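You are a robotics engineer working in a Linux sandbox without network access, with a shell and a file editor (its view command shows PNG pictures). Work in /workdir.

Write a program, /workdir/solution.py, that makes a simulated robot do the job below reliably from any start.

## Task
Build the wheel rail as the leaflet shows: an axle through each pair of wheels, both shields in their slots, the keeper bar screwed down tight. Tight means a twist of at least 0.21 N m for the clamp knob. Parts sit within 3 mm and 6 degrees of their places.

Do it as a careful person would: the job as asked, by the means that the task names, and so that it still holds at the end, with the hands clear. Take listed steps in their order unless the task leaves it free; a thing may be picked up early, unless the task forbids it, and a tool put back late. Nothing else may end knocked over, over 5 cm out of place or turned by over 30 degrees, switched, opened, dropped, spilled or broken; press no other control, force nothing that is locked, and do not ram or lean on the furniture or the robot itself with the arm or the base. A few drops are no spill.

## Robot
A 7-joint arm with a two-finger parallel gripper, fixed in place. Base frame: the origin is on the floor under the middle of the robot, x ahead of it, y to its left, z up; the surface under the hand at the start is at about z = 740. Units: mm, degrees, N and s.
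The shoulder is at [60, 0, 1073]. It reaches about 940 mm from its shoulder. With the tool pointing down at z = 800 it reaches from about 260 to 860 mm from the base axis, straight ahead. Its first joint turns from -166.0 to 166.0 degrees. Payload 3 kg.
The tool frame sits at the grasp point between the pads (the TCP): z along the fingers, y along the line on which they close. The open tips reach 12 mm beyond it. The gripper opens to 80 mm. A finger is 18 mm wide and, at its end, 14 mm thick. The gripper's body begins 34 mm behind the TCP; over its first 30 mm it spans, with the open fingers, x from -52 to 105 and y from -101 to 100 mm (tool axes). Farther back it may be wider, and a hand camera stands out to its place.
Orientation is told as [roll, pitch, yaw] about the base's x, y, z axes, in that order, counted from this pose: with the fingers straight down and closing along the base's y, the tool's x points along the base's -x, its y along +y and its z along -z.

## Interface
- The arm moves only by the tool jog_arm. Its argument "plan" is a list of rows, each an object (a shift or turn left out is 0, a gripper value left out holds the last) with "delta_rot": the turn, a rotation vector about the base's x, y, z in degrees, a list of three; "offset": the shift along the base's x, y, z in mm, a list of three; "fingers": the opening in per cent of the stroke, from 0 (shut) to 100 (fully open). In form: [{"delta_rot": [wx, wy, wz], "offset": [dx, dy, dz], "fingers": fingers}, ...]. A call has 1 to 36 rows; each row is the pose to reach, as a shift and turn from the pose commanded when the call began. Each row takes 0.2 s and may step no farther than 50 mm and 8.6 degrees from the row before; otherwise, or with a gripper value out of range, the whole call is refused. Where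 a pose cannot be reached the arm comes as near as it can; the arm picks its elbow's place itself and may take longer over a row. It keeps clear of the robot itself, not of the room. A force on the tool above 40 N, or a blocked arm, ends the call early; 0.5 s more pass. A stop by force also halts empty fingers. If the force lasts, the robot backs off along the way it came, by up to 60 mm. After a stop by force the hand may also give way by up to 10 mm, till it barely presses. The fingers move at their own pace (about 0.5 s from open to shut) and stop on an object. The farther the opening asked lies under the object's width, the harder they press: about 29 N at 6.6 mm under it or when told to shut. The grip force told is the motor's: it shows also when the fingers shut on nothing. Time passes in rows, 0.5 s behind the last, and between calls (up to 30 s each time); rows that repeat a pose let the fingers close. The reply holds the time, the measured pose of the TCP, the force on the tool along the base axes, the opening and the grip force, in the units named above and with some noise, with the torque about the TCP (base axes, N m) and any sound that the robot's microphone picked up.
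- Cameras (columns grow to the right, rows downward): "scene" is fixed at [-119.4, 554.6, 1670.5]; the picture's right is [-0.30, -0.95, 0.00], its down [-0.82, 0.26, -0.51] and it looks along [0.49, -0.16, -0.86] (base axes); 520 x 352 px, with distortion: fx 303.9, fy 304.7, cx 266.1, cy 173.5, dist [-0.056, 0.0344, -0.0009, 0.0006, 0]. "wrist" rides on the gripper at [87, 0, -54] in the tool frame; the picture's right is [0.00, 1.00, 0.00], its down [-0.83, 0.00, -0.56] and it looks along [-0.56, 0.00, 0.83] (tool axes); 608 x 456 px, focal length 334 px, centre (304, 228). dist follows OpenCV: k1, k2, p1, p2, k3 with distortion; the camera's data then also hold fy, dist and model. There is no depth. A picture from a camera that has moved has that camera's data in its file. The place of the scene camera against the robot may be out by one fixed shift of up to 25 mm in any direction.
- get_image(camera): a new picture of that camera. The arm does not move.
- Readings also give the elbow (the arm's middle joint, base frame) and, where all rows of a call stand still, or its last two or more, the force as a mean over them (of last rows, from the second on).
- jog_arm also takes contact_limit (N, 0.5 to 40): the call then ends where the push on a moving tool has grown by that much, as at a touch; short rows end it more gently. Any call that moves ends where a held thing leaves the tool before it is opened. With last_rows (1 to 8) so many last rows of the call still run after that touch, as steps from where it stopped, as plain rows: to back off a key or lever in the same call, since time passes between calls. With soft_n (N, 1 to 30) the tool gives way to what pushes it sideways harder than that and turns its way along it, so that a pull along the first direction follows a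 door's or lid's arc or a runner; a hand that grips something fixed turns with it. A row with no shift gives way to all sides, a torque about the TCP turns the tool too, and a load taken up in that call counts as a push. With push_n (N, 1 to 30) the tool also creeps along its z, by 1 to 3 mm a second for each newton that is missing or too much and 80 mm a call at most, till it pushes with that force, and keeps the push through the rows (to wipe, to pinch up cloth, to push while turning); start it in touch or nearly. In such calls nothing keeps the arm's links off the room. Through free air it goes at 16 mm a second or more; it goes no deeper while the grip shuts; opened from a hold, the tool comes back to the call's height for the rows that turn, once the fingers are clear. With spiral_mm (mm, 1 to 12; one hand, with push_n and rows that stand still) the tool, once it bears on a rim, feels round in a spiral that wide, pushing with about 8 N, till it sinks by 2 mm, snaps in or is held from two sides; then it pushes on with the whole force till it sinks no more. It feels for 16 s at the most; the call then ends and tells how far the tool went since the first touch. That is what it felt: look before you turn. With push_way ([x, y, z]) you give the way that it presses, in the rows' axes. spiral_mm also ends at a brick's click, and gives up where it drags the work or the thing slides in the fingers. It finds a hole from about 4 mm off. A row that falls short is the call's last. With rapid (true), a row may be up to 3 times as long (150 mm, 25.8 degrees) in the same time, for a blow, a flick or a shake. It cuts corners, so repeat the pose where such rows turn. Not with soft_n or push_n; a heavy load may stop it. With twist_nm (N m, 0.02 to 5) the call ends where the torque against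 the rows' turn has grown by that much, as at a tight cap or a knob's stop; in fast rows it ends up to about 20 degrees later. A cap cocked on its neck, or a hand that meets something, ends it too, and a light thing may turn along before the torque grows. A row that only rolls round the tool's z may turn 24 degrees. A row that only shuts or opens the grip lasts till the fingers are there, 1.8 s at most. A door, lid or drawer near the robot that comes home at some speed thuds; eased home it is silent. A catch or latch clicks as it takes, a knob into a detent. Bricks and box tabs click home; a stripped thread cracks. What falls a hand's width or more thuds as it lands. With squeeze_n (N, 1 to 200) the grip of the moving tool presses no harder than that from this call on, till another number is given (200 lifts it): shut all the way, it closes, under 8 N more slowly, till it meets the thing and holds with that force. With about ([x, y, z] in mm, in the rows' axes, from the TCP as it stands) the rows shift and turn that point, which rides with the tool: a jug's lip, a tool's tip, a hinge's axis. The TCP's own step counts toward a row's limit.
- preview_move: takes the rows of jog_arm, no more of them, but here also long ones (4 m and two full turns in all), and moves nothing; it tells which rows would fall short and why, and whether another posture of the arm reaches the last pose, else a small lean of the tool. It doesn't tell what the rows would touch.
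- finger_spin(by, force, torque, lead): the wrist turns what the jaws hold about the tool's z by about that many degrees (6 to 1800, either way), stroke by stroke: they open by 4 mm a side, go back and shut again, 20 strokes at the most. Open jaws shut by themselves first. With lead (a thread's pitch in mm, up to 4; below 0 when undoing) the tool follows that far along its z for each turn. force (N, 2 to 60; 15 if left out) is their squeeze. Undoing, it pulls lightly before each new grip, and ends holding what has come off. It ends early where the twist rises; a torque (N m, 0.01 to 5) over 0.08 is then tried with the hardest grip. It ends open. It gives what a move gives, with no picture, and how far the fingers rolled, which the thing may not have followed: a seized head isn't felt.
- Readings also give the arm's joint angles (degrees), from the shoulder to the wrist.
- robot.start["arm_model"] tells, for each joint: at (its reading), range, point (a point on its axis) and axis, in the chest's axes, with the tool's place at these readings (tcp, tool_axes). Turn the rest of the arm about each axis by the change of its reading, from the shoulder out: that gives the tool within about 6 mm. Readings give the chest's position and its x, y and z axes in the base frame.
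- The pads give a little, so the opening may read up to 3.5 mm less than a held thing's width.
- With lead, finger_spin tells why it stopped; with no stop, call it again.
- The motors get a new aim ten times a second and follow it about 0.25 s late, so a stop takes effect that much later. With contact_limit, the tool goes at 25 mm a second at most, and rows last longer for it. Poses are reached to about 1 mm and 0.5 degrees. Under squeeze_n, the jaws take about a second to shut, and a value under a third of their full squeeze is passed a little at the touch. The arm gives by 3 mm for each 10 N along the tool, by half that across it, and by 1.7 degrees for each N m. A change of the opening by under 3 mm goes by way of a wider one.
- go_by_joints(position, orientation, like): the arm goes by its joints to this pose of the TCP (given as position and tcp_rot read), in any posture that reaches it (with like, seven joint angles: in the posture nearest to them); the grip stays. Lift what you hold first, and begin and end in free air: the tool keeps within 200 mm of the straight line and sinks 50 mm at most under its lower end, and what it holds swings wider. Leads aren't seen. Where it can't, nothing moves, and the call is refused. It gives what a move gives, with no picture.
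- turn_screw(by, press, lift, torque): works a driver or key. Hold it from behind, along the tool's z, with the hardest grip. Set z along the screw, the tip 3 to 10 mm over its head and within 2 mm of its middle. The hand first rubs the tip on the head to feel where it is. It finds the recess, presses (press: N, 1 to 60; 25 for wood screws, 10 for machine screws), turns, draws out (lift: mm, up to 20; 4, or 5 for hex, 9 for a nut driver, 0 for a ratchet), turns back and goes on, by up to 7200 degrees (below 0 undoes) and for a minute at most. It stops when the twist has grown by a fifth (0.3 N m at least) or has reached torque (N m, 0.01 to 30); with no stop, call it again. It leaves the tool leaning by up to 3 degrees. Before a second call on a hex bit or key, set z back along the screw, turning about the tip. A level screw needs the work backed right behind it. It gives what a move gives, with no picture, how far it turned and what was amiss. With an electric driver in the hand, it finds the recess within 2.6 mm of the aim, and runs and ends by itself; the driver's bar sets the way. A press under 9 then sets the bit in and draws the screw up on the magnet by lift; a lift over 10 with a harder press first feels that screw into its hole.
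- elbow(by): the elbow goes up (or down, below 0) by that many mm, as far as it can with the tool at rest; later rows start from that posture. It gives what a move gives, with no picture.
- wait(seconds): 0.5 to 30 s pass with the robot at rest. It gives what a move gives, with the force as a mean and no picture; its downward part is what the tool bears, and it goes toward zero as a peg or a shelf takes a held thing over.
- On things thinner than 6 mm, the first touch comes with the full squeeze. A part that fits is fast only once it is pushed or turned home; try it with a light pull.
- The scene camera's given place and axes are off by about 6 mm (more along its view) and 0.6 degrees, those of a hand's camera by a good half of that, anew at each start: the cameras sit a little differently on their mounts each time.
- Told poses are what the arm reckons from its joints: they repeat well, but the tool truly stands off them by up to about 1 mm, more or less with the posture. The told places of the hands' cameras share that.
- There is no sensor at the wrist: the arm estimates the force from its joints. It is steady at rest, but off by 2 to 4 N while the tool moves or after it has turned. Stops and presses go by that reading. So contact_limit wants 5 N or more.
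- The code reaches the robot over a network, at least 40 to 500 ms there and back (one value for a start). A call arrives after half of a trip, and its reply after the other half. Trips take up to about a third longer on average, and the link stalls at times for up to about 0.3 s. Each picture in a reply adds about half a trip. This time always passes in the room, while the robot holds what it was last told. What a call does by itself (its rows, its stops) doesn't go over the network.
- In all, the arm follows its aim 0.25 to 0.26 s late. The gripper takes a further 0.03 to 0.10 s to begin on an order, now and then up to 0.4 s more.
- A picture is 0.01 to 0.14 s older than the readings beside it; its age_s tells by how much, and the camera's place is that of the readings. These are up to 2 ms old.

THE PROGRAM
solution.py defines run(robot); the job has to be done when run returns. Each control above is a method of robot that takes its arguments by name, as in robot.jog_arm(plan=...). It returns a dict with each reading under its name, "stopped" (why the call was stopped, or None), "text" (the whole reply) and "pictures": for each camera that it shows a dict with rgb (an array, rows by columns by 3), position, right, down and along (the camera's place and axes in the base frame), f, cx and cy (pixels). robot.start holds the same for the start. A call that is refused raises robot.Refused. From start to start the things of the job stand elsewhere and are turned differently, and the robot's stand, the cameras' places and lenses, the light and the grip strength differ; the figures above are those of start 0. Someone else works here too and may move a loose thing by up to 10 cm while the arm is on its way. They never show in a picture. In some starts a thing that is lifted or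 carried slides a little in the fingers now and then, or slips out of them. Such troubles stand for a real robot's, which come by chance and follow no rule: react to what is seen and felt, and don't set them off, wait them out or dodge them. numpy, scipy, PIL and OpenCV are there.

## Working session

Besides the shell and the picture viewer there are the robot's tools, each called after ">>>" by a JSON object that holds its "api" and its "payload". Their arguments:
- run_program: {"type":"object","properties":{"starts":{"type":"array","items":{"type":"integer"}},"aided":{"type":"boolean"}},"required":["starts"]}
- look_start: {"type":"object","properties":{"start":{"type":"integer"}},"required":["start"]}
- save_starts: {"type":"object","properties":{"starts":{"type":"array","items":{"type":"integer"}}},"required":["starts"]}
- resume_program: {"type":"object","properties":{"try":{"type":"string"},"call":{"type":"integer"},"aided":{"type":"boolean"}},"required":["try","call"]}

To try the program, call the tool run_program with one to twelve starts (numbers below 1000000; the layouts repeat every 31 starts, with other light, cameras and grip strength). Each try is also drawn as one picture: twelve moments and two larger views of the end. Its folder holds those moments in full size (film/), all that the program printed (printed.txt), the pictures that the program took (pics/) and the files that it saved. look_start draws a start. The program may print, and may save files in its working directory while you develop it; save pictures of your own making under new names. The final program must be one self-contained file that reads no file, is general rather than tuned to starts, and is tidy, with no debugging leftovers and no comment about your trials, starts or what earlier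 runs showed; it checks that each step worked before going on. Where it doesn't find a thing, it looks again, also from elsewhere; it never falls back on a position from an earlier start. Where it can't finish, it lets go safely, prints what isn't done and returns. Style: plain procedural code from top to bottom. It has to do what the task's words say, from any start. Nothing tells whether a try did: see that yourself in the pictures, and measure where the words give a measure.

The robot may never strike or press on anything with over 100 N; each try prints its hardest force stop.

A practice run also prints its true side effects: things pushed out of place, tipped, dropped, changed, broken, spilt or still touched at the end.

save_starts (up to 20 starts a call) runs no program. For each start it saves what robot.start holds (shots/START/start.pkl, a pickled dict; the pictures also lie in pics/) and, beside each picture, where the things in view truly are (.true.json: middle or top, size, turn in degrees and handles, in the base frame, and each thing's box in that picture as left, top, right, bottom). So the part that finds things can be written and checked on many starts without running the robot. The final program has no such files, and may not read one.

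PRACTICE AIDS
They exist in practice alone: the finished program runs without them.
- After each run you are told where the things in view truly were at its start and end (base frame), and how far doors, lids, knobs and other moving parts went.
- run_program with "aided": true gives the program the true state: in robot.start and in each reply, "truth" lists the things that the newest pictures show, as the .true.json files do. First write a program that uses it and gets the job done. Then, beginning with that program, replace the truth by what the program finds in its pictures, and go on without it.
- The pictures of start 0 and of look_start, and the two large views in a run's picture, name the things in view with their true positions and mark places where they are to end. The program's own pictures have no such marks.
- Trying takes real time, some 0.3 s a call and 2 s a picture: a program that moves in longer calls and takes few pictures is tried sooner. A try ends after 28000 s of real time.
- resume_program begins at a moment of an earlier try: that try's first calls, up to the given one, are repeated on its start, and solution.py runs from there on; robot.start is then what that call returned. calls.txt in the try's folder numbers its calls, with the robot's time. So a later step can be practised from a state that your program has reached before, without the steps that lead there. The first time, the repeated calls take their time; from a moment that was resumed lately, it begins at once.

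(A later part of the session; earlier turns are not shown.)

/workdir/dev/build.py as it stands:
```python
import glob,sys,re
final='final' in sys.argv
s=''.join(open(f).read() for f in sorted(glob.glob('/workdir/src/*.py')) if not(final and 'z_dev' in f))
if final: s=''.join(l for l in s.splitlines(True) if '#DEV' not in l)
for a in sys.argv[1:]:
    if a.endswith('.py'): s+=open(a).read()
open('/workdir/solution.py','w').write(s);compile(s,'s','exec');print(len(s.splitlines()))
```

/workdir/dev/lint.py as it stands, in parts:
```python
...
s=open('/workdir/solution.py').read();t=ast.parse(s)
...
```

```bash
cd /workdir; for i in $(seq 1 55); do if ! pgrep -f "dev/t_seek2.py" >/dev/null; then break; fi; sleep 10; done; cat /tmp/seekC.txt
```

```text
030_start7 55 axle 3 [ 593  322  753    0  -18 -169] [ 592  325  743    0    0 -173]
030_start8 45 axle 3 [580 351 749   0  -6  32] [581 346 744   0   0  29]
031_start2 83 axle 3 [-331 1040  752    0  -15    7] None
034_start1 88 axle 3 [769 239 757   0  -1 130] None
034_start1 97 axle 3 [788 217 763   0   5 126] [810 177 756   0   5 -53]
034_start1 111 axle 3 [832 189 750   0  -6 153] None
034_start3 99 axle 3 [559 211 753   0   1 120] [ 536  222  765    0    0 -135]
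034_start9 96 axle 3 [ 749 -338  750    0    0   71] [ 755 -340  752    0    0 -109]
036_start26 84 axle 3 [ 747  203  755    0  -19 -134] None
036_start5 61 axle 3 [649 248 744   0   0  39] [649 248 752   0   9  39]
036_start7 78 axle 3 [570 349 744   0   1  77] [ 572  353  741    0    1 -102]
038_start0 90 axle 3 [ 320  460  744    0    0 -119] None
038_start23 19 axle 3 [342 568 774   0 -26  47] [333 558 768   0 -25  47]
038_start25 76 axle 3 [324 544 756   0  -2  36] [327 548 752   0  -1  33]
040_start124 42 axle 3 [608 513 743   0   2 -60] [609 517 746   0   0 -60]
040_start126 75 axle 3 [ 574  378  793    0    0 -127] None
040_start126 120 axle 3 [ 575  378  793    0    0 -128] None
040_start137 87 axle 3 [764 299 744   0   2  64] [635 372 793   0   0  43]
040_start137 101 axle 3 [596 421 805   0  -1 131] [635 371 793   0   0  43]
045_start0 118 axle 3 [468 332 742   0   0 143] None
045_start26 52 axle 3 [649 222 764   0   0  46] [646 225 751   0   0  45]
045_start26 119 axle 2 [418 291 759   0   1 132] [426 284 773   0   0 -48]
045_start26 137 axle 3 [331 394 748   0   0 132] None
045_start26 146 axle 3 [424 290 748   0   0 -48] None
045_start26 169 axle 3 [328 398 748   0   0 -48] None
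045_start8 123 axle 3 [492 524 756   0   0 123] None
023_start11 61 axle 3 [447 437 763   0   0   0] [ 449  440  766    0   29 -124]
030_start12 60 axle 1 [ 830  358  744    0    0 -133] None
[0, 0, 0, 0, 0, 0, 0, 0, 1, 1, 0, 2, 10, 7, 0, 0, 0, 0, 1, 0, 0, -1, 0, 0, 1, 1, 0, -1, 45, -1, 1, 2, 0, 1, 0, 1, 1, 0, 28, 1, 0, 2, 6, 1, 0, 0, 2, 1, 0, 0, -1, 8, 0, 0, 4, 0, -1, 0, 0, 0, 15, 1, 6, 0, 0, 2, 0, 2, 0, 4, 0, 0, 0, 2, -1, 0, 0, 0, -1, 1, 1, 0, 0, 0, 0, 0, 0, 156, 64, 0, 0, 0, 0, 0, 1, 0, 0, 0, 0, 0, 0, 0, 0, 0, 0, -1, 0, 0, 0, 0, 0, 0, 0, 0, 0, 13, 1, 0, 0, 17, -1, -1, -1, 0, 0, 1, -1, 4, 1, 1, -1, 2] 5.7
```

```bash
cd /workdir; diff /tmp/src045/b_vision.py src/b_vision.py; diff /tmp/src045/d_find.py src/d_find.py; diff /tmp/src045/e_work.py src/e_work.py; diff /tmp/src045/c_motion.py src/c_motion.py; diff /tmp/src045/a_shapes.py src/a_shapes.py
```

```text
230c230
< def likely_poses(kind, views, avoid=(), count=8):
---
> def likely_poses(kind, views, avoid=(), count=11):
232c232
<     They are bred from random tries, away from the places to avoid."""
---
>     They are bred from random poses, away from the places to avoid; the last few lie well apart from the rest."""
268c268,269
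<         apart = [depth_outside(SHAPES[kind], apply(inv(other) @ place, marks)).max() for _, other in poses]
---
>         apart = [np.percentile(depth_outside(SHAPES[kind], apply(inv(other) @ place, marks)),
>                                100 if len(poses) < 8 else 20) for _, other in poses]
7a8
> # The turn after which a thing looks the same again, where that is not half a turn.
8a10
> # For each part: the rack on which it can stand ready, and its slots there.
13a16
> # How a part can rest on something flat: upright, or on one of its sides.
278a282
>     """Looks over the bench, calibrates the wrist camera, and finds the frame, the racks and the loose parts."""
294,295c298
<             share = fit(thing, views, level(8, 30 if thing['kind'] == 'knob' else 2, 7 if loose else 0.01))
<             log(thing['kind'], share, where(thing))  #DEV
---
>             fit(thing, views, level(8, 30 if thing['kind'] == 'knob' else 2, 7 if loose else 0.01))
64c64,65
<     """The handiest grip on the part, as it lies, that the arm reaches and the hand has room for; else None."""
---
>     """The handiest grip on the part, as it lies, that the arm reaches and the hand has room for; else None.
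>     Where the fingertips would meet the floor the grip is lifted, as long as both pads still catch the part."""
112c113,114
<     """Measures the part and grips it. Returns whether the grip will do to build it in."""
---
>     """Measures the part and grips it. Returns whether the grip will do to build it in.
>     A part that is gripped askew is lifted so that it can swing into line; if it does not, it counts as wedged."""
246c248
<         rim = feel_for_rim(goal, 16) if kind == 'shield' else {'wheel': 9, 'knob': 11}.get(kind, 5)
---
>         rim = feel_for_rim(goal, 16) if kind == 'shield' else 20
249c251
<             if lower_into(moved(goal, aside), rim, {'wheel': 6, 'shield': 12}.get(kind, 2), [0]):
---
>             if lower_into(moved(goal, aside), rim, {'knob': 11, 'shield': 12}.get(kind, 17), [0]):
256a259
>     """Poses in which the long part rests on a perch, clear of all else."""
295a299
>     """Lays the held part down gently; it is looked for again afterwards, as it may settle."""
376c380
<     elif not feel(moved(tool, -UP * 23), step=2):
---
>     elif not feel(moved(tool, -UP * 23), step=2) and abs(height_over(tool)) < 4:
428a433
> # Shifts sideways and upwards for an axle that catches, and how far from its seat the fingers meet the outer rib.
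470a476
>     """Slides the axle in from the side, through the first wheel of its pair."""
538a545
>     """Sets the knob on its stud and starts the thread with a sixth of a turn."""
594a602
> # In the leaflet's order: the part, its seat in the frame, how it is put there, and how that is finished or checked.
238a239
>     """A new view from the wrist camera."""
```

```bash
cd /workdir; cp /tmp/src045/b_vision.py src/b_vision.py; sed -i 's/They are bred from random tries, away/They are bred from random poses, away/' src/b_vision.py; tail -c 200 src/c_motion.py | cat -A | tail -3; head -3 src/d_find.py; head -3 src/e_work.py; python - <<'E'
for f in ('d_find','e_work'):
    p=f'/workdir/src/{f}.py'; s=open(p).read()
    open(p,'w').write('\n\n'+s.lstrip('\n'))
E
python dev/build.py final; python dev/lint.py; grep -n -B3 "^# -------" solution.py | head -80
```

```text
ools = list(viewpoints(place, 0, 270))$
    tools = max(combinations(tools, 3), key=merit, default=tools)$
    return [look_from(tool) for tool in sorted(tools, key=lambda tool: tool_numbers(tool)[1])]$

# ---------------------------------------------------------------- finding everything


# ---------------------------------------------------------------- taking and setting down

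1868
undefined set()
never loaded {None, 'run', '_'}
['cx', 'cy', 'offset', 'stopped', 'left the tool', 'out of reach', 'the fingers met something on the way down', 'right', 'down', 'a place to look at is out of reach', 'scene', 's place on the hand by the open fingers', 'nearest', 'the camera does not show the fingers', 'the frame does not show where it was seen', 'the shield does not meet the posts', 'the wheel does not go into its cradle', 'the shield does not go into its slots', 'the keeper does not go over the studs', 'there is no room beside the frame to push the axle in', 'the axle has slid in the fingers', 'the axle does not go into the first wheel', 'the axle does not go into the second wheel', 'the axle does not go home', 'the knob does not go onto its stud', 'the knob does not get tight']
21-UP = np.array([0.0, 0.0, 1.0])
22-
23-
24:# ---------------------------------------------------------------- poses
--
64-    return (angle + period / 2) % period - period / 2
65-
66-
67:# ---------------------------------------------------------------- shapes
--
233-}
234-
235-
236:# ---------------------------------------------------------------- what is known
--
280-    return [(SHAPES['finger'], tool @ pose(yaw=yaw) @ pose(y=opening / 2)) for yaw in (0, 180)]
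281-
282-
283:# ---------------------------------------------------------------- pictures
--
379-    return np.mean(hits) if len(hits) > 2 else 0.0
380-
381-
382:# ---------------------------------------------------------------- finding things roughly
--
505-    return poses
506-
507-
508:# ---------------------------------------------------------------- measuring things by their edges
--
621-    return shift, shift, height, tilt, tilt, yaw
622-
623-
624:# ---------------------------------------------------------------- where the hand can be
--
732-            and all_clear(hand, held() + list(without), margin))
733-
734-
735:# ---------------------------------------------------------------- moving
--
904-    return [look_from(tool) for tool in sorted(tools, key=lambda tool: tool_numbers(tool)[1])]
905-
906-
907:# ---------------------------------------------------------------- finding everything
--
1212-    thing['least share'] = np.clip(0.62 * share, 0.3, 0.45) if thing['kind'] in BOARD_TOPS else 0.3
1213-
1214-
1215:# ---------------------------------------------------------------- taking and setting down
--
1586-        feel(moved(STATE['aim'], shift), 20)
1587-
1588-
1589:# ---------------------------------------------------------------- wheels, shields and keeper
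--
1632-    part['pose'] = seat
1633-
1634-
1635:# ---------------------------------------------------------------- axles
--
1736-            push_axle_home(axle, seat)
1737-
1738-
1739:# ---------------------------------------------------------------- knobs
--
1793-        raise Trouble('the knob does not get tight')
1794-
1795-
1796:# ---------------------------------------------------------------- the job
```

>>> {"api": "run_program", "payload": {"starts": [156,157,158,159,160,161,162,163,164,165,166,167]}}

```text
start 156: the program ran to its end; ended at 834 s after 369 calls; force stops 0; side effects: none; picture: runs/046_start156/film.png
truly, at the start (base frame, mm): wheel rail frame middle [451.0, 481.0, 764.0], turned -44.0 degrees; rail wheel middle [16.0, 562.0, 779.0], turned -33.0 degrees; rail wheel middle [89.0, 514.0, 779.0], turned -33.0 degrees; rail wheel middle [49.0, 614.0, 779.0], turned -33.0 degrees; rail wheel middle [123.0, 566.0, 779.0], turned -33.0 degrees; rail wheel middle [83.0, 666.0, 779.0], turned -33.0 degrees; rail wheel middle [157.0, 618.0, 779.0], turned -33.0 degrees; rail wheel middle [117.0, 718.0, 779.0], turned -33.0 degrees; rail wheel middle [191.0, 670.0, 779.0], turned -33.0 degrees; steel axle middle [699.0, 290.0, 766.0], turned -49.0 degrees; steel axle middle [728.0, 257.0, 766.0], turned -49.0 degrees; steel axle middle [756.0, 224.0, 766.0], turned -49.0 degrees; steel axle middle [785.0, 190.0, 766.0], turned -49.0 degrees; side shield middle [274.0, 285.0, 768.0], turned -46.0 degrees; side shield middle [305.0, 314.0, 768.0], turned -46.0 degrees; keeper bar middle [336.0, 344.0, 764.0], turned -46.0 degrees
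truly, at the end (base frame, mm): wheel rail frame middle [451.0, 480.0, 764.0], turned -44.0 degrees; rail wheel middle [368.0, 532.0, 783.0], turned -44.0 degrees; rail wheel middle [395.0, 561.0, 783.0], turned -44.0 degrees; rail wheel middle [414.0, 488.0, 783.0], turned -44.0 degrees; rail wheel middle [441.0, 516.0, 783.0], turned -44.0 degrees; rail wheel middle [461.0, 444.0, 783.0], turned -44.0 degrees; rail wheel middle [488.0, 472.0, 783.0], turned -44.0 degrees; rail wheel middle [507.0, 400.0, 783.0], turned -44.0 degrees; rail wheel middle [535.0, 429.0, 783.0], turned -44.0 degrees; steel axle middle [427.0, 502.0, 784.0], turned -44.0 degrees; steel axle middle [474.0, 458.0, 784.0], turned -44.0 degrees; steel axle middle [521.0, 415.0, 784.0], turned -44.0 degrees; side shield middle [416.0, 443.0, 775.0], turned -44.0 degrees; side shield middle [486.0, 516.0, 775.0], turned -44.0 degrees; keeper bar middle [450.0, 480.0, 787.0], turned -44.0 degrees; clamp knob middle [580.0, 357.0, 784.0], turned 168.0 degrees
The wheel rail is built.

start 157: the program ran to its end; ended at 795 s after 367 calls; force stops 0; side effects: none; picture: runs/046_start157/film.png
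truly, at the start (base frame, mm): wheel rail frame middle [525.0, 415.0, 764.0], turned 140.0 degrees; rail wheel middle [120.0, 554.0, 779.0], turned -45.0 degrees; rail wheel middle [183.0, 492.0, 779.0], turned -45.0 degrees; rail wheel middle [164.0, 598.0, 779.0], turned -45.0 degrees; rail wheel middle [226.0, 536.0, 779.0], turned -45.0 degrees; rail wheel middle [208.0, 642.0, 779.0], turned -45.0 degrees; rail wheel middle [270.0, 580.0, 779.0], turned -45.0 degrees; rail wheel middle [251.0, 686.0, 779.0], turned -45.0 degrees; rail wheel middle [314.0, 623.0, 779.0], turned -45.0 degrees; steel axle middle [762.0, 260.0, 766.0], turned -58.0 degrees; steel axle middle [785.0, 222.0, 766.0], turned -58.0 degrees; steel axle middle [809.0, 185.0, 766.0], turned -58.0 degrees; steel axle middle [832.0, 148.0, 766.0], turned -58.0 degrees; side shield middle [329.0, 270.0, 768.0], turned -42.0 degrees; side shield middle [357.0, 301.0, 768.0], turned -42.0 degrees; keeper bar middle [386.0, 334.0, 764.0], turned -42.0 degrees
truly, at the end (base frame, mm): wheel rail frame middle [524.0, 415.0, 764.0], turned 140.0 degrees; rail wheel middle [438.0, 461.0, 783.0], turned -40.0 degrees; rail wheel middle [464.0, 491.0, 783.0], turned -40.0 degrees; rail wheel middle [487.0, 420.0, 783.0], turned -40.0 degrees; rail wheel middle [512.0, 450.0, 783.0], turned -40.0 degrees; rail wheel middle [537.0, 379.0, 783.0], turned -40.0 degrees; rail wheel middle [562.0, 410.0, 783.0], turned -40.0 degrees; rail wheel middle [586.0, 339.0, 783.0], turned -40.0 degrees; rail wheel middle [611.0, 369.0, 783.0], turned -40.0 degrees; steel axle middle [500.0, 435.0, 784.0], turned -40.0 degrees; steel axle middle [549.0, 394.0, 784.0], turned -40.0 degrees; steel axle middle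 [598.0, 353.0, 784.0], turned -40.0 degrees; side shield middle [492.0, 376.0, 775.0], turned -40.0 degrees; side shield middle [557.0, 453.0, 775.0], turned -40.0 degrees; keeper bar middle [524.0, 414.0, 787.0], turned -40.0 degrees; clamp knob middle [661.0, 300.0, 784.0], turned 71.0 degrees
The wheel rail is built.

start 158: the program ran to its end; ended at 777 s after 374 calls; force stops 0; side effects: none; picture: runs/046_start158/film.png
truly, at the start (base frame, mm): wheel rail frame middle [380.0, 471.0, 764.0], turned 153.0 degrees; rail wheel middle [33.0, 762.0, 779.0], turned -75.0 degrees; rail wheel middle [55.0, 677.0, 779.0], turned -75.0 degrees; rail wheel middle [93.0, 778.0, 779.0], turned -75.0 degrees; rail wheel middle [115.0, 693.0, 779.0], turned -75.0 degrees; rail wheel middle [153.0, 794.0, 779.0], turned -75.0 degrees; rail wheel middle [175.0, 709.0, 779.0], turned -75.0 degrees; rail wheel middle [213.0, 809.0, 779.0], turned -75.0 degrees; rail wheel middle [235.0, 724.0, 779.0], turned -75.0 degrees; steel axle middle [547.0, 238.0, 766.0], turned -45.0 degrees; steel axle middle [578.0, 207.0, 766.0], turned -45.0 degrees; steel axle middle [609.0, 176.0, 766.0], turned -45.0 degrees; steel axle middle [640.0, 145.0, 766.0], turned -45.0 degrees; side shield middle [217.0, 254.0, 768.0], turned -46.0 degrees; side shield middle [247.0, 284.0, 768.0], turned -46.0 degrees; keeper bar middle [279.0, 314.0, 764.0], turned -46.0 degrees
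truly, at the end (base frame, mm): wheel rail frame middle [379.0, 470.0, 764.0], turned 153.0 degrees; rail wheel middle [417.0, 474.0, 783.0], turned -27.0 degrees; rail wheel middle [303.0, 532.0, 783.0], turned -27.0 degrees; rail wheel middle [399.0, 439.0, 783.0], turned -27.0 degrees; rail wheel middle [285.0, 497.0, 783.0], turned -27.0 degrees; rail wheel middle [474.0, 444.0, 783.0], turned -27.0 degrees; rail wheel middle [360.0, 503.0, 783.0], turned -27.0 degrees; rail wheel middle [456.0, 409.0, 783.0], turned -27.0 degrees; rail wheel middle [341.0, 467.0, 783.0], turned -27.0 degrees; steel axle middle [351.0, 485.0, 784.0], turned -27.0 degrees; steel axle middle [408.0, 455.0, 784.0], turned -27.0 degrees; steel axle middle [465.0, 427.0, 784.0], turned -27.0 degrees; side shield middle [356.0, 425.0, 775.0], turned -27.0 degrees; side shield middle [403.0, 515.0, 775.0], turned -27.0 degrees; keeper bar middle [380.0, 470.0, 787.0], turned -27.0 degrees; clamp knob middle [538.0, 389.0, 784.0], turned 64.0 degrees
The wheel rail is built.

start 159: the program ran to its end; ended at 812 s after 374 calls; force stops 0; side effects: none; picture: runs/046_start159/film.png
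truly, at the start (base frame, mm): wheel rail frame middle [570.0, 461.0, 764.0], turned -39.0 degrees; rail wheel middle [184.0, 682.0, 779.0], turned -49.0 degrees; rail wheel middle [241.0, 616.0, 779.0], turned -49.0 degrees; rail wheel middle [231.0, 723.0, 779.0], turned -49.0 degrees; rail wheel middle [288.0, 656.0, 779.0], turned -49.0 degrees; rail wheel middle [278.0, 763.0, 779.0], turned -49.0 degrees; rail wheel middle [335.0, 697.0, 779.0], turned -49.0 degrees; rail wheel middle [324.0, 804.0, 779.0], turned -49.0 degrees; rail wheel middle [382.0, 737.0, 779.0], turned -49.0 degrees; steel axle middle [688.0, 238.0, 766.0], turned -45.0 degrees; steel axle middle [719.0, 207.0, 766.0], turned -45.0 degrees; steel axle middle [751.0, 176.0, 766.0], turned -45.0 degrees; steel axle middle [782.0, 145.0, 766.0], turned -45.0 degrees; side shield middle [340.0, 280.0, 768.0], turned -43.0 degrees; side shield middle [369.0, 311.0, 768.0], turned -43.0 degrees; keeper bar middle [399.0, 343.0, 764.0], turned -43.0 degrees
truly, at the end (base frame, mm): wheel rail frame middle [571.0, 461.0, 764.0], turned -39.0 degrees; rail wheel middle [484.0, 507.0, 783.0], turned -39.0 degrees; rail wheel middle [509.0, 538.0, 783.0], turned -39.0 degrees; rail wheel middle [533.0, 467.0, 783.0], turned -39.0 degrees; rail wheel middle [558.0, 497.0, 783.0], turned -39.0 degrees; rail wheel middle [583.0, 425.0, 783.0], turned -39.0 degrees; rail wheel middle [608.0, 457.0, 783.0], turned -39.0 degrees; rail wheel middle [633.0, 386.0, 783.0], turned -39.0 degrees; rail wheel middle [658.0, 416.0, 783.0], turned -39.0 degrees; steel axle middle [546.0, 482.0, 784.0], turned -39.0 degrees; steel axle middle [596.0, 441.0, 784.0], turned -39.0 degrees; steel axle middle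 [646.0, 402.0, 784.0], turned -39.0 degrees; side shield middle [539.0, 423.0, 775.0], turned -39.0 degrees; side shield middle [603.0, 500.0, 775.0], turned -39.0 degrees; keeper bar middle [570.0, 462.0, 787.0], turned -39.0 degrees; clamp knob middle [708.0, 349.0, 784.0], turned -17.0 degrees
The wheel rail is built.

start 160: the program ran to its end; ended at 868 s after 373 calls; force stops 0; side effects: none; picture: runs/046_start160/film.png
truly, at the start (base frame, mm): wheel rail frame middle [551.0, 462.0, 764.0], turned -50.0 degrees; rail wheel middle [90.0, 555.0, 779.0], turned -42.0 degrees; rail wheel middle [155.0, 496.0, 779.0], turned -42.0 degrees; rail wheel middle [131.0, 601.0, 779.0], turned -42.0 degrees; rail wheel middle [197.0, 542.0, 779.0], turned -42.0 degrees; rail wheel middle [173.0, 647.0, 779.0], turned -42.0 degrees; rail wheel middle [238.0, 588.0, 779.0], turned -42.0 degrees; rail wheel middle [214.0, 693.0, 779.0], turned -42.0 degrees; rail wheel middle [280.0, 634.0, 779.0], turned -42.0 degrees; steel axle middle [649.0, 203.0, 766.0], turned -44.0 degrees; steel axle middle [681.0, 172.0, 766.0], turned -44.0 degrees; steel axle middle [713.0, 142.0, 766.0], turned -44.0 degrees; steel axle middle [745.0, 111.0, 766.0], turned -44.0 degrees; side shield middle [350.0, 286.0, 768.0], turned -46.0 degrees; side shield middle [380.0, 315.0, 768.0], turned -46.0 degrees; keeper bar middle [412.0, 346.0, 764.0], turned -46.0 degrees
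truly, at the end (base frame, mm): wheel rail frame middle [551.0, 462.0, 764.0], turned -50.0 degrees; rail wheel middle [474.0, 523.0, 783.0], turned -50.0 degrees; rail wheel middle [504.0, 548.0, 783.0], turned -50.0 degrees; rail wheel middle [515.0, 475.0, 783.0], turned -50.0 degrees; rail wheel middle [545.0, 500.0, 783.0], turned -50.0 degrees; rail wheel middle [557.0, 425.0, 783.0], turned -50.0 degrees; rail wheel middle [586.0, 450.0, 783.0], turned -50.0 degrees; rail wheel middle [597.0, 376.0, 783.0], turned -50.0 degrees; rail wheel middle [628.0, 402.0, 783.0], turned -50.0 degrees; steel axle middle [530.0, 487.0, 784.0], turned -50.0 degrees; steel axle middle [572.0, 438.0, 784.0], turned -50.0 degrees; steel axle middle [612.0, 388.0, 784.0], turned -50.0 degrees; side shield middle [512.0, 431.0, 775.0], turned -50.0 degrees; side shield middle [589.0, 495.0, 775.0], turned -50.0 degrees; keeper bar middle [550.0, 463.0, 787.0], turned -50.0 degrees; clamp knob middle [437.0, 599.0, 784.0], turned 159.0 degrees
The wheel rail is built.

start 161: the program ran to its end; ended at 809 s after 394 calls; force stops 0; side effects: none; picture: runs/046_start161/film.png
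truly, at the start (base frame, mm): wheel rail frame middle [479.0, 465.0, 764.0], turned -45.0 degrees; rail wheel middle [83.0, 593.0, 779.0], turned -24.0 degrees; rail wheel middle [164.0, 558.0, 779.0], turned -24.0 degrees; rail wheel middle [108.0, 650.0, 779.0], turned -24.0 degrees; rail wheel middle [189.0, 614.0, 779.0], turned -24.0 degrees; rail wheel middle [134.0, 707.0, 779.0], turned -24.0 degrees; rail wheel middle [214.0, 671.0, 779.0], turned -24.0 degrees; rail wheel middle [159.0, 763.0, 779.0], turned -24.0 degrees; rail wheel middle [239.0, 728.0, 779.0], turned -24.0 degrees; steel axle middle [629.0, 197.0, 766.0], turned -40.0 degrees; steel axle middle [663.0, 168.0, 766.0], turned -40.0 degrees; steel axle middle [697.0, 140.0, 766.0], turned -40.0 degrees; steel axle middle [730.0, 112.0, 766.0], turned -40.0 degrees; side shield middle [284.0, 290.0, 768.0], turned -49.0 degrees; side shield middle [316.0, 317.0, 768.0], turned -49.0 degrees; keeper bar middle [357.0, 369.0, 762.0], turned -54.0 degrees
truly, at the end (base frame, mm): wheel rail frame middle [479.0, 465.0, 764.0], turned -45.0 degrees; rail wheel middle [398.0, 519.0, 783.0], turned -45.0 degrees; rail wheel middle [426.0, 547.0, 783.0], turned -45.0 degrees; rail wheel middle [443.0, 474.0, 783.0], turned -46.0 degrees; rail wheel middle [471.0, 502.0, 783.0], turned -45.0 degrees; rail wheel middle [488.0, 429.0, 783.0], turned -45.0 degrees; rail wheel middle [516.0, 456.0, 783.0], turned -45.0 degrees; rail wheel middle [533.0, 383.0, 783.0], turned -45.0 degrees; rail wheel middle [561.0, 411.0, 783.0], turned -45.0 degrees; steel axle middle [457.0, 488.0, 784.0], turned -45.0 degrees; steel axle middle [502.0, 442.0, 784.0], turned -45.0 degrees; steel axle middle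 [547.0, 397.0, 784.0], turned -45.0 degrees; side shield middle [444.0, 429.0, 775.0], turned -45.0 degrees; side shield middle [515.0, 501.0, 775.0], turned -45.0 degrees; keeper bar middle [479.0, 465.0, 787.0], turned -45.0 degrees; clamp knob middle [605.0, 338.0, 784.0], turned 147.0 degrees
Trouble: the fingers did not get the knob.
The wheel rail is built.

start 162: the program ran to its end; ended at 796 s after 371 calls; force stops 0; side effects: none; picture: runs/046_start162/film.png
truly, at the start (base frame, mm): wheel rail frame middle [396.0, 496.0, 764.0], turned -45.0 degrees; rail wheel middle [-13.0, 678.0, 779.0], turned -45.0 degrees; rail wheel middle [49.0, 617.0, 779.0], turned -45.0 degrees; rail wheel middle [30.0, 723.0, 779.0], turned -45.0 degrees; rail wheel middle [93.0, 661.0, 779.0], turned -45.0 degrees; rail wheel middle [74.0, 767.0, 779.0], turned -45.0 degrees; rail wheel middle [136.0, 705.0, 779.0], turned -45.0 degrees; rail wheel middle [118.0, 811.0, 779.0], turned -45.0 degrees; rail wheel middle [180.0, 749.0, 779.0], turned -45.0 degrees; steel axle middle [693.0, 325.0, 766.0], turned -71.0 degrees; steel axle middle [708.0, 284.0, 766.0], turned -71.0 degrees; steel axle middle [722.0, 242.0, 766.0], turned -71.0 degrees; steel axle middle [736.0, 200.0, 766.0], turned -71.0 degrees; side shield middle [217.0, 358.0, 768.0], turned -52.0 degrees; side shield middle [250.0, 384.0, 768.0], turned -52.0 degrees; keeper bar middle [284.0, 411.0, 764.0], turned -52.0 degrees
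truly, at the end (base frame, mm): wheel rail frame middle [396.0, 496.0, 764.0], turned -45.0 degrees; rail wheel middle [388.0, 533.0, 783.0], turned -45.0 degrees; rail wheel middle [343.0, 578.0, 783.0], turned -45.0 degrees; rail wheel middle [433.0, 487.0, 783.0], turned -45.0 degrees; rail wheel middle [315.0, 551.0, 783.0], turned -45.0 degrees; rail wheel middle [478.0, 442.0, 783.0], turned -45.0 degrees; rail wheel middle [359.0, 505.0, 783.0], turned -45.0 degrees; rail wheel middle [450.0, 414.0, 783.0], turned -45.0 degrees; rail wheel middle [405.0, 459.0, 783.0], turned -45.0 degrees; steel axle middle [464.0, 428.0, 784.0], turned -45.0 degrees; steel axle middle [419.0, 473.0, 784.0], turned -45.0 degrees; steel axle middle [374.0, 519.0, 784.0], turned -45.0 degrees; side shield middle [360.0, 461.0, 775.0], turned -45.0 degrees; side shield middle [432.0, 532.0, 775.0], turned -45.0 degrees; keeper bar middle [397.0, 496.0, 787.0], turned -45.0 degrees; clamp knob middle [271.0, 622.0, 784.0], turned 53.0 degrees
The wheel rail is built.

start 163: the program ran to its end; ended at 770 s after 369 calls; force stops 0; side effects: none; picture: runs/046_start163/film.png
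truly, at the start (base frame, mm): wheel rail frame middle [452.0, 504.0, 764.0], turned 124.0 degrees; rail wheel middle [61.0, 680.0, 779.0], turned -56.0 degrees; rail wheel middle [109.0, 606.0, 779.0], turned -56.0 degrees; rail wheel middle [112.0, 714.0, 779.0], turned -56.0 degrees; rail wheel middle [161.0, 641.0, 779.0], turned -56.0 degrees; rail wheel middle [164.0, 748.0, 779.0], turned -56.0 degrees; rail wheel middle [213.0, 675.0, 779.0], turned -56.0 degrees; rail wheel middle [216.0, 783.0, 779.0], turned -56.0 degrees; rail wheel middle [264.0, 709.0, 779.0], turned -56.0 degrees; steel axle middle [618.0, 309.0, 766.0], turned -45.0 degrees; steel axle middle [649.0, 278.0, 766.0], turned -45.0 degrees; steel axle middle [680.0, 247.0, 766.0], turned -45.0 degrees; steel axle middle [711.0, 216.0, 766.0], turned -45.0 degrees; side shield middle [294.0, 335.0, 768.0], turned -46.0 degrees; side shield middle [324.0, 364.0, 768.0], turned -46.0 degrees; keeper bar middle [356.0, 394.0, 764.0], turned -46.0 degrees
truly, at the end (base frame, mm): wheel rail frame middle [452.0, 504.0, 764.0], turned 124.0 degrees; rail wheel middle [450.0, 541.0, 783.0], turned -56.0 degrees; rail wheel middle [415.0, 595.0, 783.0], turned -56.0 degrees; rail wheel middle [486.0, 488.0, 783.0], turned -56.0 degrees; rail wheel middle [382.0, 573.0, 783.0], turned -56.0 degrees; rail wheel middle [522.0, 435.0, 783.0], turned -56.0 degrees; rail wheel middle [417.0, 519.0, 783.0], turned -56.0 degrees; rail wheel middle [489.0, 413.0, 783.0], turned -56.0 degrees; rail wheel middle [454.0, 467.0, 783.0], turned -56.0 degrees; steel axle middle [433.0, 530.0, 784.0], turned -56.0 degrees; steel axle middle [470.0, 477.0, 784.0], turned -56.0 degrees; steel axle middle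 [506.0, 425.0, 784.0], turned -56.0 degrees; side shield middle [411.0, 475.0, 775.0], turned -56.0 degrees; side shield middle [494.0, 532.0, 775.0], turned -56.0 degrees; keeper bar middle [452.0, 503.0, 787.0], turned -56.0 degrees; clamp knob middle [353.0, 652.0, 784.0], turned -28.0 degrees
The wheel rail is built.

start 164: the program ran to its end; ended at 789 s after 384 calls; force stops 0; side effects: none; picture: runs/046_start164/film.png
truly, at the start (base frame, mm): wheel rail frame middle [692.0, -16.0, 764.0], turned -92.0 degrees; rail wheel middle [523.0, 326.0, 779.0], turned -84.0 degrees; rail wheel middle [531.0, 239.0, 779.0], turned -84.0 degrees; rail wheel middle [584.0, 332.0, 779.0], turned -84.0 degrees; rail wheel middle [593.0, 245.0, 779.0], turned -84.0 degrees; rail wheel middle [646.0, 338.0, 779.0], turned -84.0 degrees; rail wheel middle [655.0, 251.0, 779.0], turned -84.0 degrees; rail wheel middle [708.0, 345.0, 779.0], turned -84.0 degrees; rail wheel middle [716.0, 257.0, 779.0], turned -84.0 degrees; steel axle middle [725.0, -294.0, 766.0], turned -93.0 degrees; steel axle middle [723.0, -338.0, 766.0], turned -93.0 degrees; steel axle middle [722.0, -382.0, 766.0], turned -93.0 degrees; steel axle middle [720.0, -426.0, 766.0], turned -93.0 degrees; side shield middle [480.0, -33.0, 768.0], turned -93.0 degrees; side shield middle [522.0, -35.0, 768.0], turned -93.0 degrees; keeper bar middle [566.0, -38.0, 764.0], turned -93.0 degrees
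truly, at the end (base frame, mm): wheel rail frame middle [691.0, -16.0, 764.0], turned -93.0 degrees; rail wheel middle [675.0, 81.0, 783.0], turned -93.0 degrees; rail wheel middle [715.0, 79.0, 783.0], turned -93.0 degrees; rail wheel middle [673.0, 18.0, 783.0], turned -93.0 degrees; rail wheel middle [712.0, 16.0, 783.0], turned -93.0 degrees; rail wheel middle [670.0, -47.0, 783.0], turned -93.0 degrees; rail wheel middle [709.0, -49.0, 783.0], turned -93.0 degrees; rail wheel middle [668.0, -110.0, 783.0], turned -93.0 degrees; rail wheel middle [707.0, -112.0, 783.0], turned -93.0 degrees; steel axle middle [693.0, 17.0, 784.0], turned -93.0 degrees; steel axle middle [690.0, -48.0, 784.0], turned -93.0 degrees; steel axle middle [688.0, -111.0, 784.0], turned -93.0 degrees; side shield middle [641.0, -13.0, 775.0], turned -93.0 degrees; side shield middle [741.0, -18.0, 775.0], turned -93.0 degrees; keeper bar middle [691.0, -16.0, 787.0], turned -93.0 degrees; clamp knob middle [699.0, 162.0, 784.0], turned 16.0 degrees
The wheel rail is built.

start 165: the program ran to its end; ended at 999 s after 490 calls; force stops 0; side effects: none; picture: runs/046_start165/film.png
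truly, at the start (base frame, mm): wheel rail frame middle [451.0, 398.0, 764.0], turned -48.0 degrees; rail wheel middle [68.0, 545.0, 779.0], turned -20.0 degrees; rail wheel middle [150.0, 515.0, 779.0], turned -20.0 degrees; rail wheel middle [89.0, 603.0, 779.0], turned -20.0 degrees; rail wheel middle [171.0, 573.0, 779.0], turned -20.0 degrees; rail wheel middle [110.0, 662.0, 779.0], turned -20.0 degrees; rail wheel middle [193.0, 632.0, 779.0], turned -20.0 degrees; rail wheel middle [131.0, 720.0, 779.0], turned -20.0 degrees; rail wheel middle [214.0, 690.0, 779.0], turned -20.0 degrees; steel axle middle [729.0, 203.0, 766.0], turned -39.0 degrees; steel axle middle [763.0, 175.0, 766.0], turned -39.0 degrees; steel axle middle [798.0, 148.0, 766.0], turned -39.0 degrees; steel axle middle [832.0, 120.0, 766.0], turned -39.0 degrees; side shield middle [269.0, 213.0, 768.0], turned -44.0 degrees; side shield middle [298.0, 243.0, 768.0], turned -44.0 degrees; keeper bar middle [329.0, 275.0, 764.0], turned -44.0 degrees
truly, at the end (base frame, mm): wheel rail frame middle [451.0, 398.0, 764.0], turned -48.0 degrees; rail wheel middle [373.0, 457.0, 783.0], turned -48.0 degrees; rail wheel middle [402.0, 483.0, 783.0], turned -48.0 degrees; rail wheel middle [415.0, 410.0, 783.0], turned -48.0 degrees; rail wheel middle [444.0, 436.0, 783.0], turned -48.0 degrees; rail wheel middle [458.0, 362.0, 783.0], turned -48.0 degrees; rail wheel middle [487.0, 387.0, 783.0], turned -48.0 degrees; rail wheel middle [501.0, 314.0, 783.0], turned -48.0 degrees; rail wheel middle [530.0, 340.0, 783.0], turned -48.0 degrees; steel axle middle [430.0, 422.0, 784.0], turned -48.0 degrees; steel axle middle [473.0, 375.0, 784.0], turned -48.0 degrees; steel axle middle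 [515.0, 327.0, 784.0], turned -48.0 degrees; side shield middle [414.0, 364.0, 775.0], turned -48.0 degrees; side shield middle [488.0, 432.0, 775.0], turned -48.0 degrees; keeper bar middle [451.0, 398.0, 787.0], turned -48.0 degrees; clamp knob middle [570.0, 266.0, 784.0], turned -142.0 degrees
Trouble: the wheel has slipped out of the fingers.
Trouble: the wheel has slipped out of the fingers.
Trouble: the axle has slipped out of the fingers.
Trouble: the axle has slipped out of the fingers.
The wheel rail is built.

start 166: the program ran to its end; ended at 253 s after 132 calls; force stops 0; side effects: none; picture: runs/046_start166/film.png
truly, at the start (base frame, mm): wheel rail frame middle [463.0, 520.0, 764.0], turned -34.0 degrees; rail wheel middle [76.0, 634.0, 779.0], turned -40.0 degrees; rail wheel middle [143.0, 577.0, 779.0], turned -40.0 degrees; rail wheel middle [116.0, 681.0, 779.0], turned -40.0 degrees; rail wheel middle [183.0, 624.0, 779.0], turned -40.0 degrees; rail wheel middle [156.0, 729.0, 779.0], turned -40.0 degrees; rail wheel middle [223.0, 672.0, 779.0], turned -40.0 degrees; rail wheel middle [196.0, 776.0, 779.0], turned -40.0 degrees; rail wheel middle [263.0, 719.0, 779.0], turned -40.0 degrees; steel axle middle [605.0, 267.0, 766.0], turned -54.0 degrees; steel axle middle [630.0, 231.0, 766.0], turned -54.0 degrees; steel axle middle [656.0, 195.0, 766.0], turned -54.0 degrees; steel axle middle [681.0, 159.0, 766.0], turned -54.0 degrees; side shield middle [291.0, 357.0, 768.0], turned -46.0 degrees; side shield middle [321.0, 386.0, 768.0], turned -46.0 degrees; keeper bar middle [352.0, 417.0, 764.0], turned -46.0 degrees
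truly, at the end (base frame, mm): wheel rail frame middle [463.0, 520.0, 764.0], turned -34.0 degrees; rail wheel middle [386.0, 562.0, 805.0], turned -73.0 degrees; rail wheel middle [395.0, 589.0, 783.0], turned -34.0 degrees; rail wheel middle [116.0, 681.0, 779.0], turned -40.0 degrees; rail wheel middle [143.0, 578.0, 779.0], turned -40.0 degrees; rail wheel middle [156.0, 729.0, 779.0], turned -40.0 degrees; rail wheel middle [223.0, 672.0, 779.0], turned -40.0 degrees; rail wheel middle [196.0, 776.0, 779.0], turned -40.0 degrees; rail wheel middle [263.0, 719.0, 779.0], turned -40.0 degrees; steel axle middle [605.0, 267.0, 766.0], turned -54.0 degrees; steel axle middle [630.0, 231.0, 766.0], turned -54.0 degrees; steel axle middle [656.0, 195.0, 766.0], turned -54.0 degrees; steel axle middle [681.0, 159.0, 766.0], turned -54.0 degrees; side shield middle [291.0, 357.0, 768.0], turned -46.0 degrees; side shield middle [321.0, 386.0, 768.0], turned -46.0 degrees; keeper bar middle [352.0, 417.0, 764.0], turned -46.0 degrees
Trouble: the wheel has slipped out of the fingers.
Trouble: the wheel is nowhere to be seen.
Trouble: a move fell short (out of reach).
Trouble: a move fell short (out of reach).
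Trouble: a move fell short (out of reach).
Trouble: the hand has no room to put the wheel in.
Trouble: a move fell short (out of reach).
Trouble: the hand has no room to put the wheel in.
Trouble: the hand has no room to put the wheel in.
Trouble: the hand has no room to put the wheel in.
Trouble: the hand has no room to put the wheel in.
Trouble: the hand has no room to put the wheel in.
Not built in: wheel, wheel, wheel, wheel, wheel, wheel, wheel, axle, axle, axle, axle, shield, shield, keeper, knob, knob

start 167: the program ran to its end; ended at 797 s after 365 calls; force stops 0; side effects: none; picture: runs/046_start167/film.png
truly, at the start (base frame, mm): wheel rail frame middle [544.0, 505.0, 764.0], turned -49.0 degrees; rail wheel middle [130.0, 591.0, 779.0], turned -21.0 degrees; rail wheel middle [212.0, 560.0, 779.0], turned -21.0 degrees; rail wheel middle [152.0, 649.0, 779.0], turned -21.0 degrees; rail wheel middle [235.0, 618.0, 779.0], turned -21.0 degrees; rail wheel middle [174.0, 707.0, 779.0], turned -21.0 degrees; rail wheel middle [257.0, 676.0, 779.0], turned -21.0 degrees; rail wheel middle [197.0, 765.0, 779.0], turned -21.0 degrees; rail wheel middle [279.0, 734.0, 779.0], turned -21.0 degrees; steel axle middle [698.0, 257.0, 766.0], turned -44.0 degrees; steel axle middle [730.0, 227.0, 766.0], turned -44.0 degrees; steel axle middle [762.0, 196.0, 766.0], turned -44.0 degrees; steel axle middle [793.0, 166.0, 766.0], turned -44.0 degrees; side shield middle [358.0, 287.0, 768.0], turned -45.0 degrees; side shield middle [387.0, 317.0, 768.0], turned -45.0 degrees; keeper bar middle [443.0, 430.0, 759.0], turned -47.0 degrees
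truly, at the end (base frame, mm): wheel rail frame middle [544.0, 506.0, 764.0], turned -49.0 degrees; rail wheel middle [467.0, 566.0, 783.0], turned -49.0 degrees; rail wheel middle [497.0, 591.0, 783.0], turned -49.0 degrees; rail wheel middle [508.0, 517.0, 783.0], turned -49.0 degrees; rail wheel middle [538.0, 543.0, 783.0], turned -49.0 degrees; rail wheel middle [550.0, 468.0, 783.0], turned -49.0 degrees; rail wheel middle [581.0, 494.0, 783.0], turned -49.0 degrees; rail wheel middle [592.0, 420.0, 783.0], turned -49.0 degrees; rail wheel middle [622.0, 446.0, 783.0], turned -49.0 degrees; steel axle middle [523.0, 530.0, 784.0], turned -49.0 degrees; steel axle middle [565.0, 481.0, 784.0], turned -49.0 degrees; steel axle middle [607.0, 433.0, 784.0], turned -49.0 degrees; side shield middle [506.0, 472.0, 775.0], turned -49.0 degrees; side shield middle [583.0, 538.0, 775.0], turned -49.0 degrees; keeper bar middle [544.0, 506.0, 787.0], turned -49.0 degrees; clamp knob middle [428.0, 640.0, 784.0], turned 53.0 degrees
The wheel rail is built.
```

View /workdir/runs/046_start166/film.png

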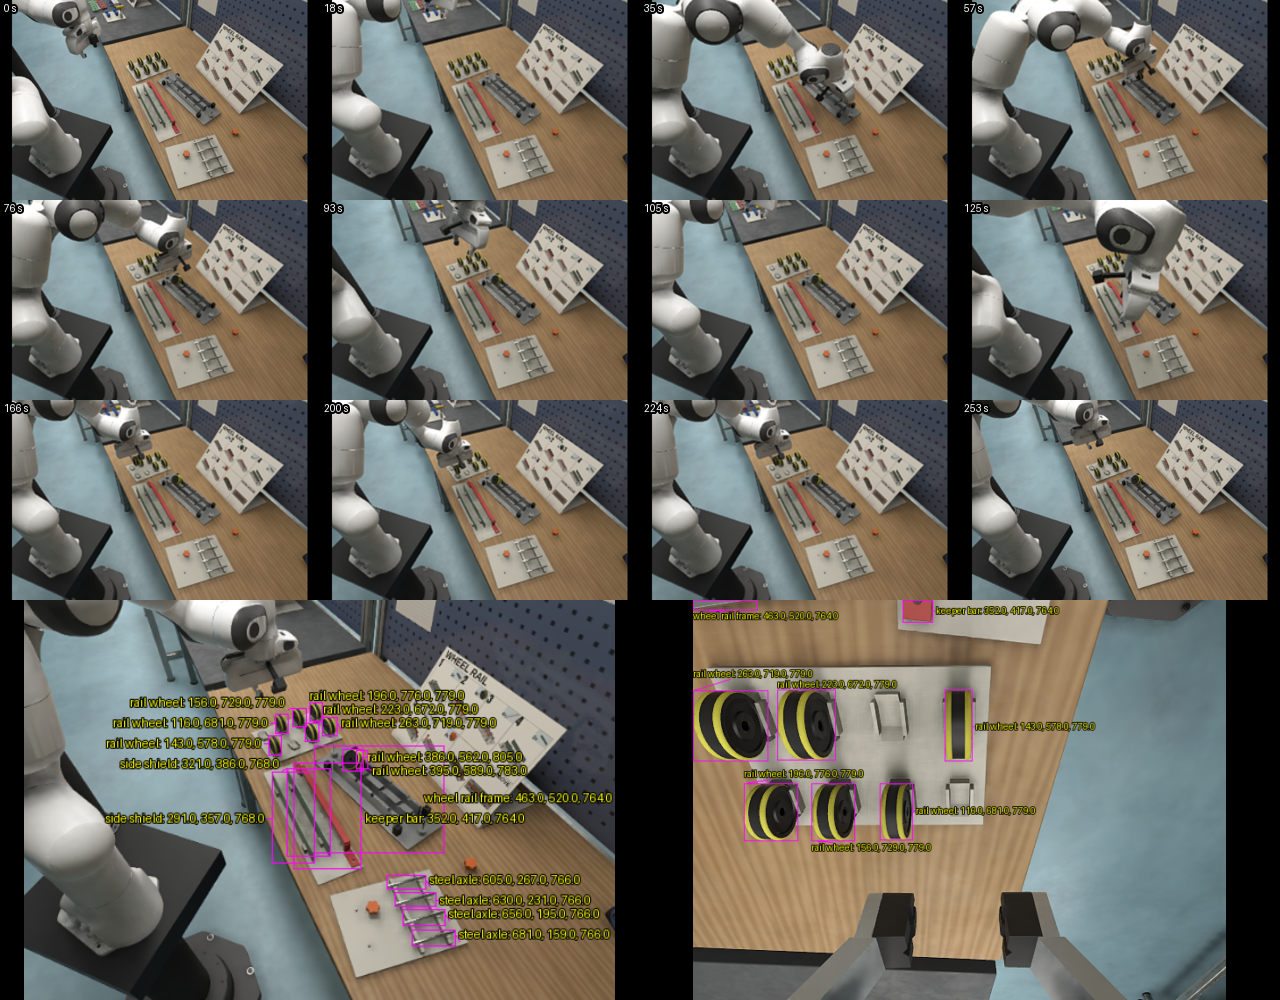

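```bash
cd /workdir; ls runs/046_start166 runs/046_start166/pics | head -120; cut -c1-260 runs/046_start166/calls.txt | sed -n 25,135p; cat src/z_dev.py; cat dev/resume.py
```

```text
runs/046_start166:
calls.txt
film
film.png
pics
printed.txt
solution.py

runs/046_start166/pics:
000_scene.json
000_scene.png
000_wrist.json
000_wrist.png
005_wrist.json
005_wrist.png
007_wrist.json
007_wrist.png
010_wrist.json
010_wrist.png
012_wrist.json
012_wrist.png
015_wrist.json
015_wrist.png
018_wrist.json
018_wrist.png
020_wrist.json
020_wrist.png
023_wrist.json
023_wrist.png
025_wrist.json
025_wrist.png
028_wrist.json
028_wrist.png
035_wrist.json
035_wrist.png
042_wrist.json
042_wrist.png
044_wrist.json
044_wrist.png
055_wrist.json
055_wrist.png
057_wrist.json
057_wrist.png
060_wrist.json
060_wrist.png
063_wrist.json
063_wrist.png
065_wrist.json
065_wrist.png
068_wrist.json
068_wrist.png
070_wrist.json
070_wrist.png
073_wrist.json
073_wrist.png
076_wrist.json
076_wrist.png
078_wrist.json
078_wrist.png
081_wrist.json
081_wrist.png
083_wrist.json
083_wrist.png
085_wrist.json
085_wrist.png
088_wrist.json
088_wrist.png
090_wrist.json
090_wrist.png
093_wrist.json
093_wrist.png
100_wrist.json
100_wrist.png
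105_wrist.json
105_wrist.png
112_wrist.json
112_wrist.png
119_wrist.json
119_wrist.png
123_wrist.json
123_wrist.png
135_wrist.json
135_wrist.png
142_wrist.json
142_wrist.png
148_wrist.json
148_wrist.png
155_wrist.json
155_wrist.png
25 50.4 s jog_arm
26 51.9 s jog_arm
27 54.8 s jog_arm
28 55.0 s get_image
29 56.6 s jog_arm
30 59.9 s jog_arm
31 61.4 s jog_arm
32 62.9 s jog_arm
33 63.1 s get_image
34 66.3 s jog_arm
35 66.5 s get_image
36 68.3 s jog_arm
37 70.2 s jog_arm
38 71.5 s jog_arm
39 73.0 s jog_arm
40 76.0 s jog_arm
41 77.2 s wait
42 81.1 s jog_arm
43 81.3 s get_image
44 83.8 s jog_arm
45 84.0 s get_image
46 86.3 s jog_arm
47 86.5 s get_image
48 93.4 s jog_arm
49 93.7 s get_image
50 96.8 s jog_arm
51 97.1 s get_image
52 99.5 s jog_arm
53 99.7 s get_image
54 102.3 s jog_arm
55 102.4 s get_image
56 105.0 s jog_arm
57 105.2 s get_image
58 111.3 s jog_arm
59 111.6 s get_image
60 114.4 s jog_arm
61 114.5 s get_image
62 117.6 s jog_arm
63 117.8 s get_image
64 120.6 s jog_arm
65 120.8 s get_image
66 123.2 s jog_arm
67 123.4 s get_image
68 125.4 s jog_arm
69 125.6 s get_image
70 130.3 s jog_arm
71 130.6 s get_image
72 142.6 s jog_arm
73 142.8 s get_image
74 144.5 s jog_arm
75 146.4 s jog_arm
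76 147.8 s jog_arm
77 149.4 s jog_arm
78 152.1 s jog_arm
79 152.3 s get_image
80 153.9 s jog_arm
81 160.1 s jog_arm
82 165.9 s jog_arm
83 166.1 s get_image
84 167.8 s jog_arm
85 171.3 s jog_arm
86 172.9 s jog_arm
87 174.2 s jog_arm
88 175.9 s jog_arm
89 176.1 s get_image
90 178.0 s jog_arm
91 179.9 s jog_arm
92 181.2 s jog_arm
93 182.7 s jog_arm
94 188.8 s jog_arm
95 189.0 s get_image
96 190.7 s jog_arm
97 196.7 s jog_arm
98 198.2 s jog_arm
99 198.5 s get_image
100 200.2 s jog_arm
101 202.6 s jog_arm
102 203.7 s jog_arm
103 206.3 s jog_arm
104 207.3 s jog_arm
105 210.6 s jog_arm
106 212.1 s jog_arm
107 213.3 s jog_arm
108 215.2 s jog_arm
109 215.4 s get_image
110 217.3 s jog_arm
111 219.2 s jog_arm
112 220.5 s jog_arm
113 222.0 s jog_arm
114 224.2 s jog_arm
115 224.4 s get_image
116 226.0 s jog_arm
117 229.2 s jog_arm
118 231.0 s jog_arm
119 232.1 s jog_arm
120 234.1 s jog_arm
121 234.2 s get_image
122 236.0 s jog_arm
123 237.9 s jog_arm
124 239.2 s jog_arm
125 240.8 s jog_arm
126 242.9 s jog_arm
127 243.1 s get_image
128 244.8 s jog_arm
129 248.2 s jog_arm
130 249.7 s jog_arm
131 250.8 s jog_arm
132 252.7 s jog_arm

import pickle as _pk, time as _tm
_N = [0]
def _f(a):
    if isinstance(a, np.ndarray):
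        if a.shape == (4, 4): a = np.r_[a[:3, 3], Rotation.from_matrix(a[:3, :3]).as_euler('xyz', degrees=True)]
        return '[' + ' '.join('%.2f' % x if abs(x) < 10 else '%.1f' % x for x in a) + ']'
    return '%.2f' % a if isinstance(a, (float, np.floating)) else str(a)
def log(*a):
    s = '%.0f ' % STATE['reply']['clock'] + ' '.join(map(_f, a))
    open('log.txt', 'a').write(s + '\n')
def trace(n, options, miss, miss_turn):
    r = STATE['reply']
    extra = [l for l in r['text'].split('\n') if l.split(':')[0] not in ('clock','position','tcp_rot','ft_force','torque','opening','grip_force','joint angles','elbow','chest position','chest axes',"joints allow a turn about the tool's z of") and 'mean f' not in l]
    log('    .', n, options or '', TOOL['pose'][:3, 3], miss, miss_turn, r['ft_force'], r['torque'][2], r['opening'], r['grip_force'], [int(q) for q in r['joint angles']], extra or '')
def keep(tool):
    _N[0] += 1
    log('  pic', _N[0])
    _pk.dump({'tool': tool, 'opening': STATE['opening'], 'state': {k: v for k, v in STATE.items() if k not in ('robot', 'reply', 'views')}, 'things': THINGS, 'TOOL': TOOL}, open('v%03d.pkl' % _N[0], 'wb'))
def resume(robot):
    import base64
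    d = _pk.loads(base64.b64decode(RESUME))
    STATE.update(d['state']); THINGS[:] = d['things']; STATE['robot'] = robot
    for t in THINGS:
        if t['on'] and t['on']['id'] == -1: t['on'] = TOOL
    if isinstance(STATE.get('bare spots'),list): STATE['bare spots']=np.array([[*p[:2,3],r] for r,p in STATE['bare spots']])
    STATE.setdefault('bench size', (STATE.get('bench length'), 800))
    note(robot.jog_arm(plan=[{}]))
    for t in THINGS: t.setdefault('placed', t.get('done', False)); t.setdefault('least share', 0.3)
    globals().update(begin=lambda r: 0, find_everything=lambda: 0)
    return globals().get('DONE', sum(t['placed'] for t in THINGS))
"""python dev/resume.py 014_start19 PIC [extra.py] -> builds solution.py, prints the call number"""
import sys,base64,os
run,n=sys.argv[1],int(sys.argv[2])
open('/tmp/res.py','w').write('RESUME=%r\n'%base64.b64encode(open(f'/workdir/runs/{run}/v{n:03d}.pkl','rb').read()))
os.system('python /workdir/dev/build.py /tmp/res.py '+' '.join(sys.argv[3:]))
import glob
L=[l for l in open(f'/workdir/runs/{run}/calls.txt') if 'get_image' in l and 'scene' not in l]
t=float([l for l in open(f'/workdir/runs/{run}/log.txt') if l.strip().endswith(f'pic {n}')][0].split()[0])
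print(min(L,key=lambda l:abs(float(l.split()[1])-t)))
```

```bash
cd /workdir; cp solution.py /tmp/final046.py; python dev/build.py
```

```text
1932
```

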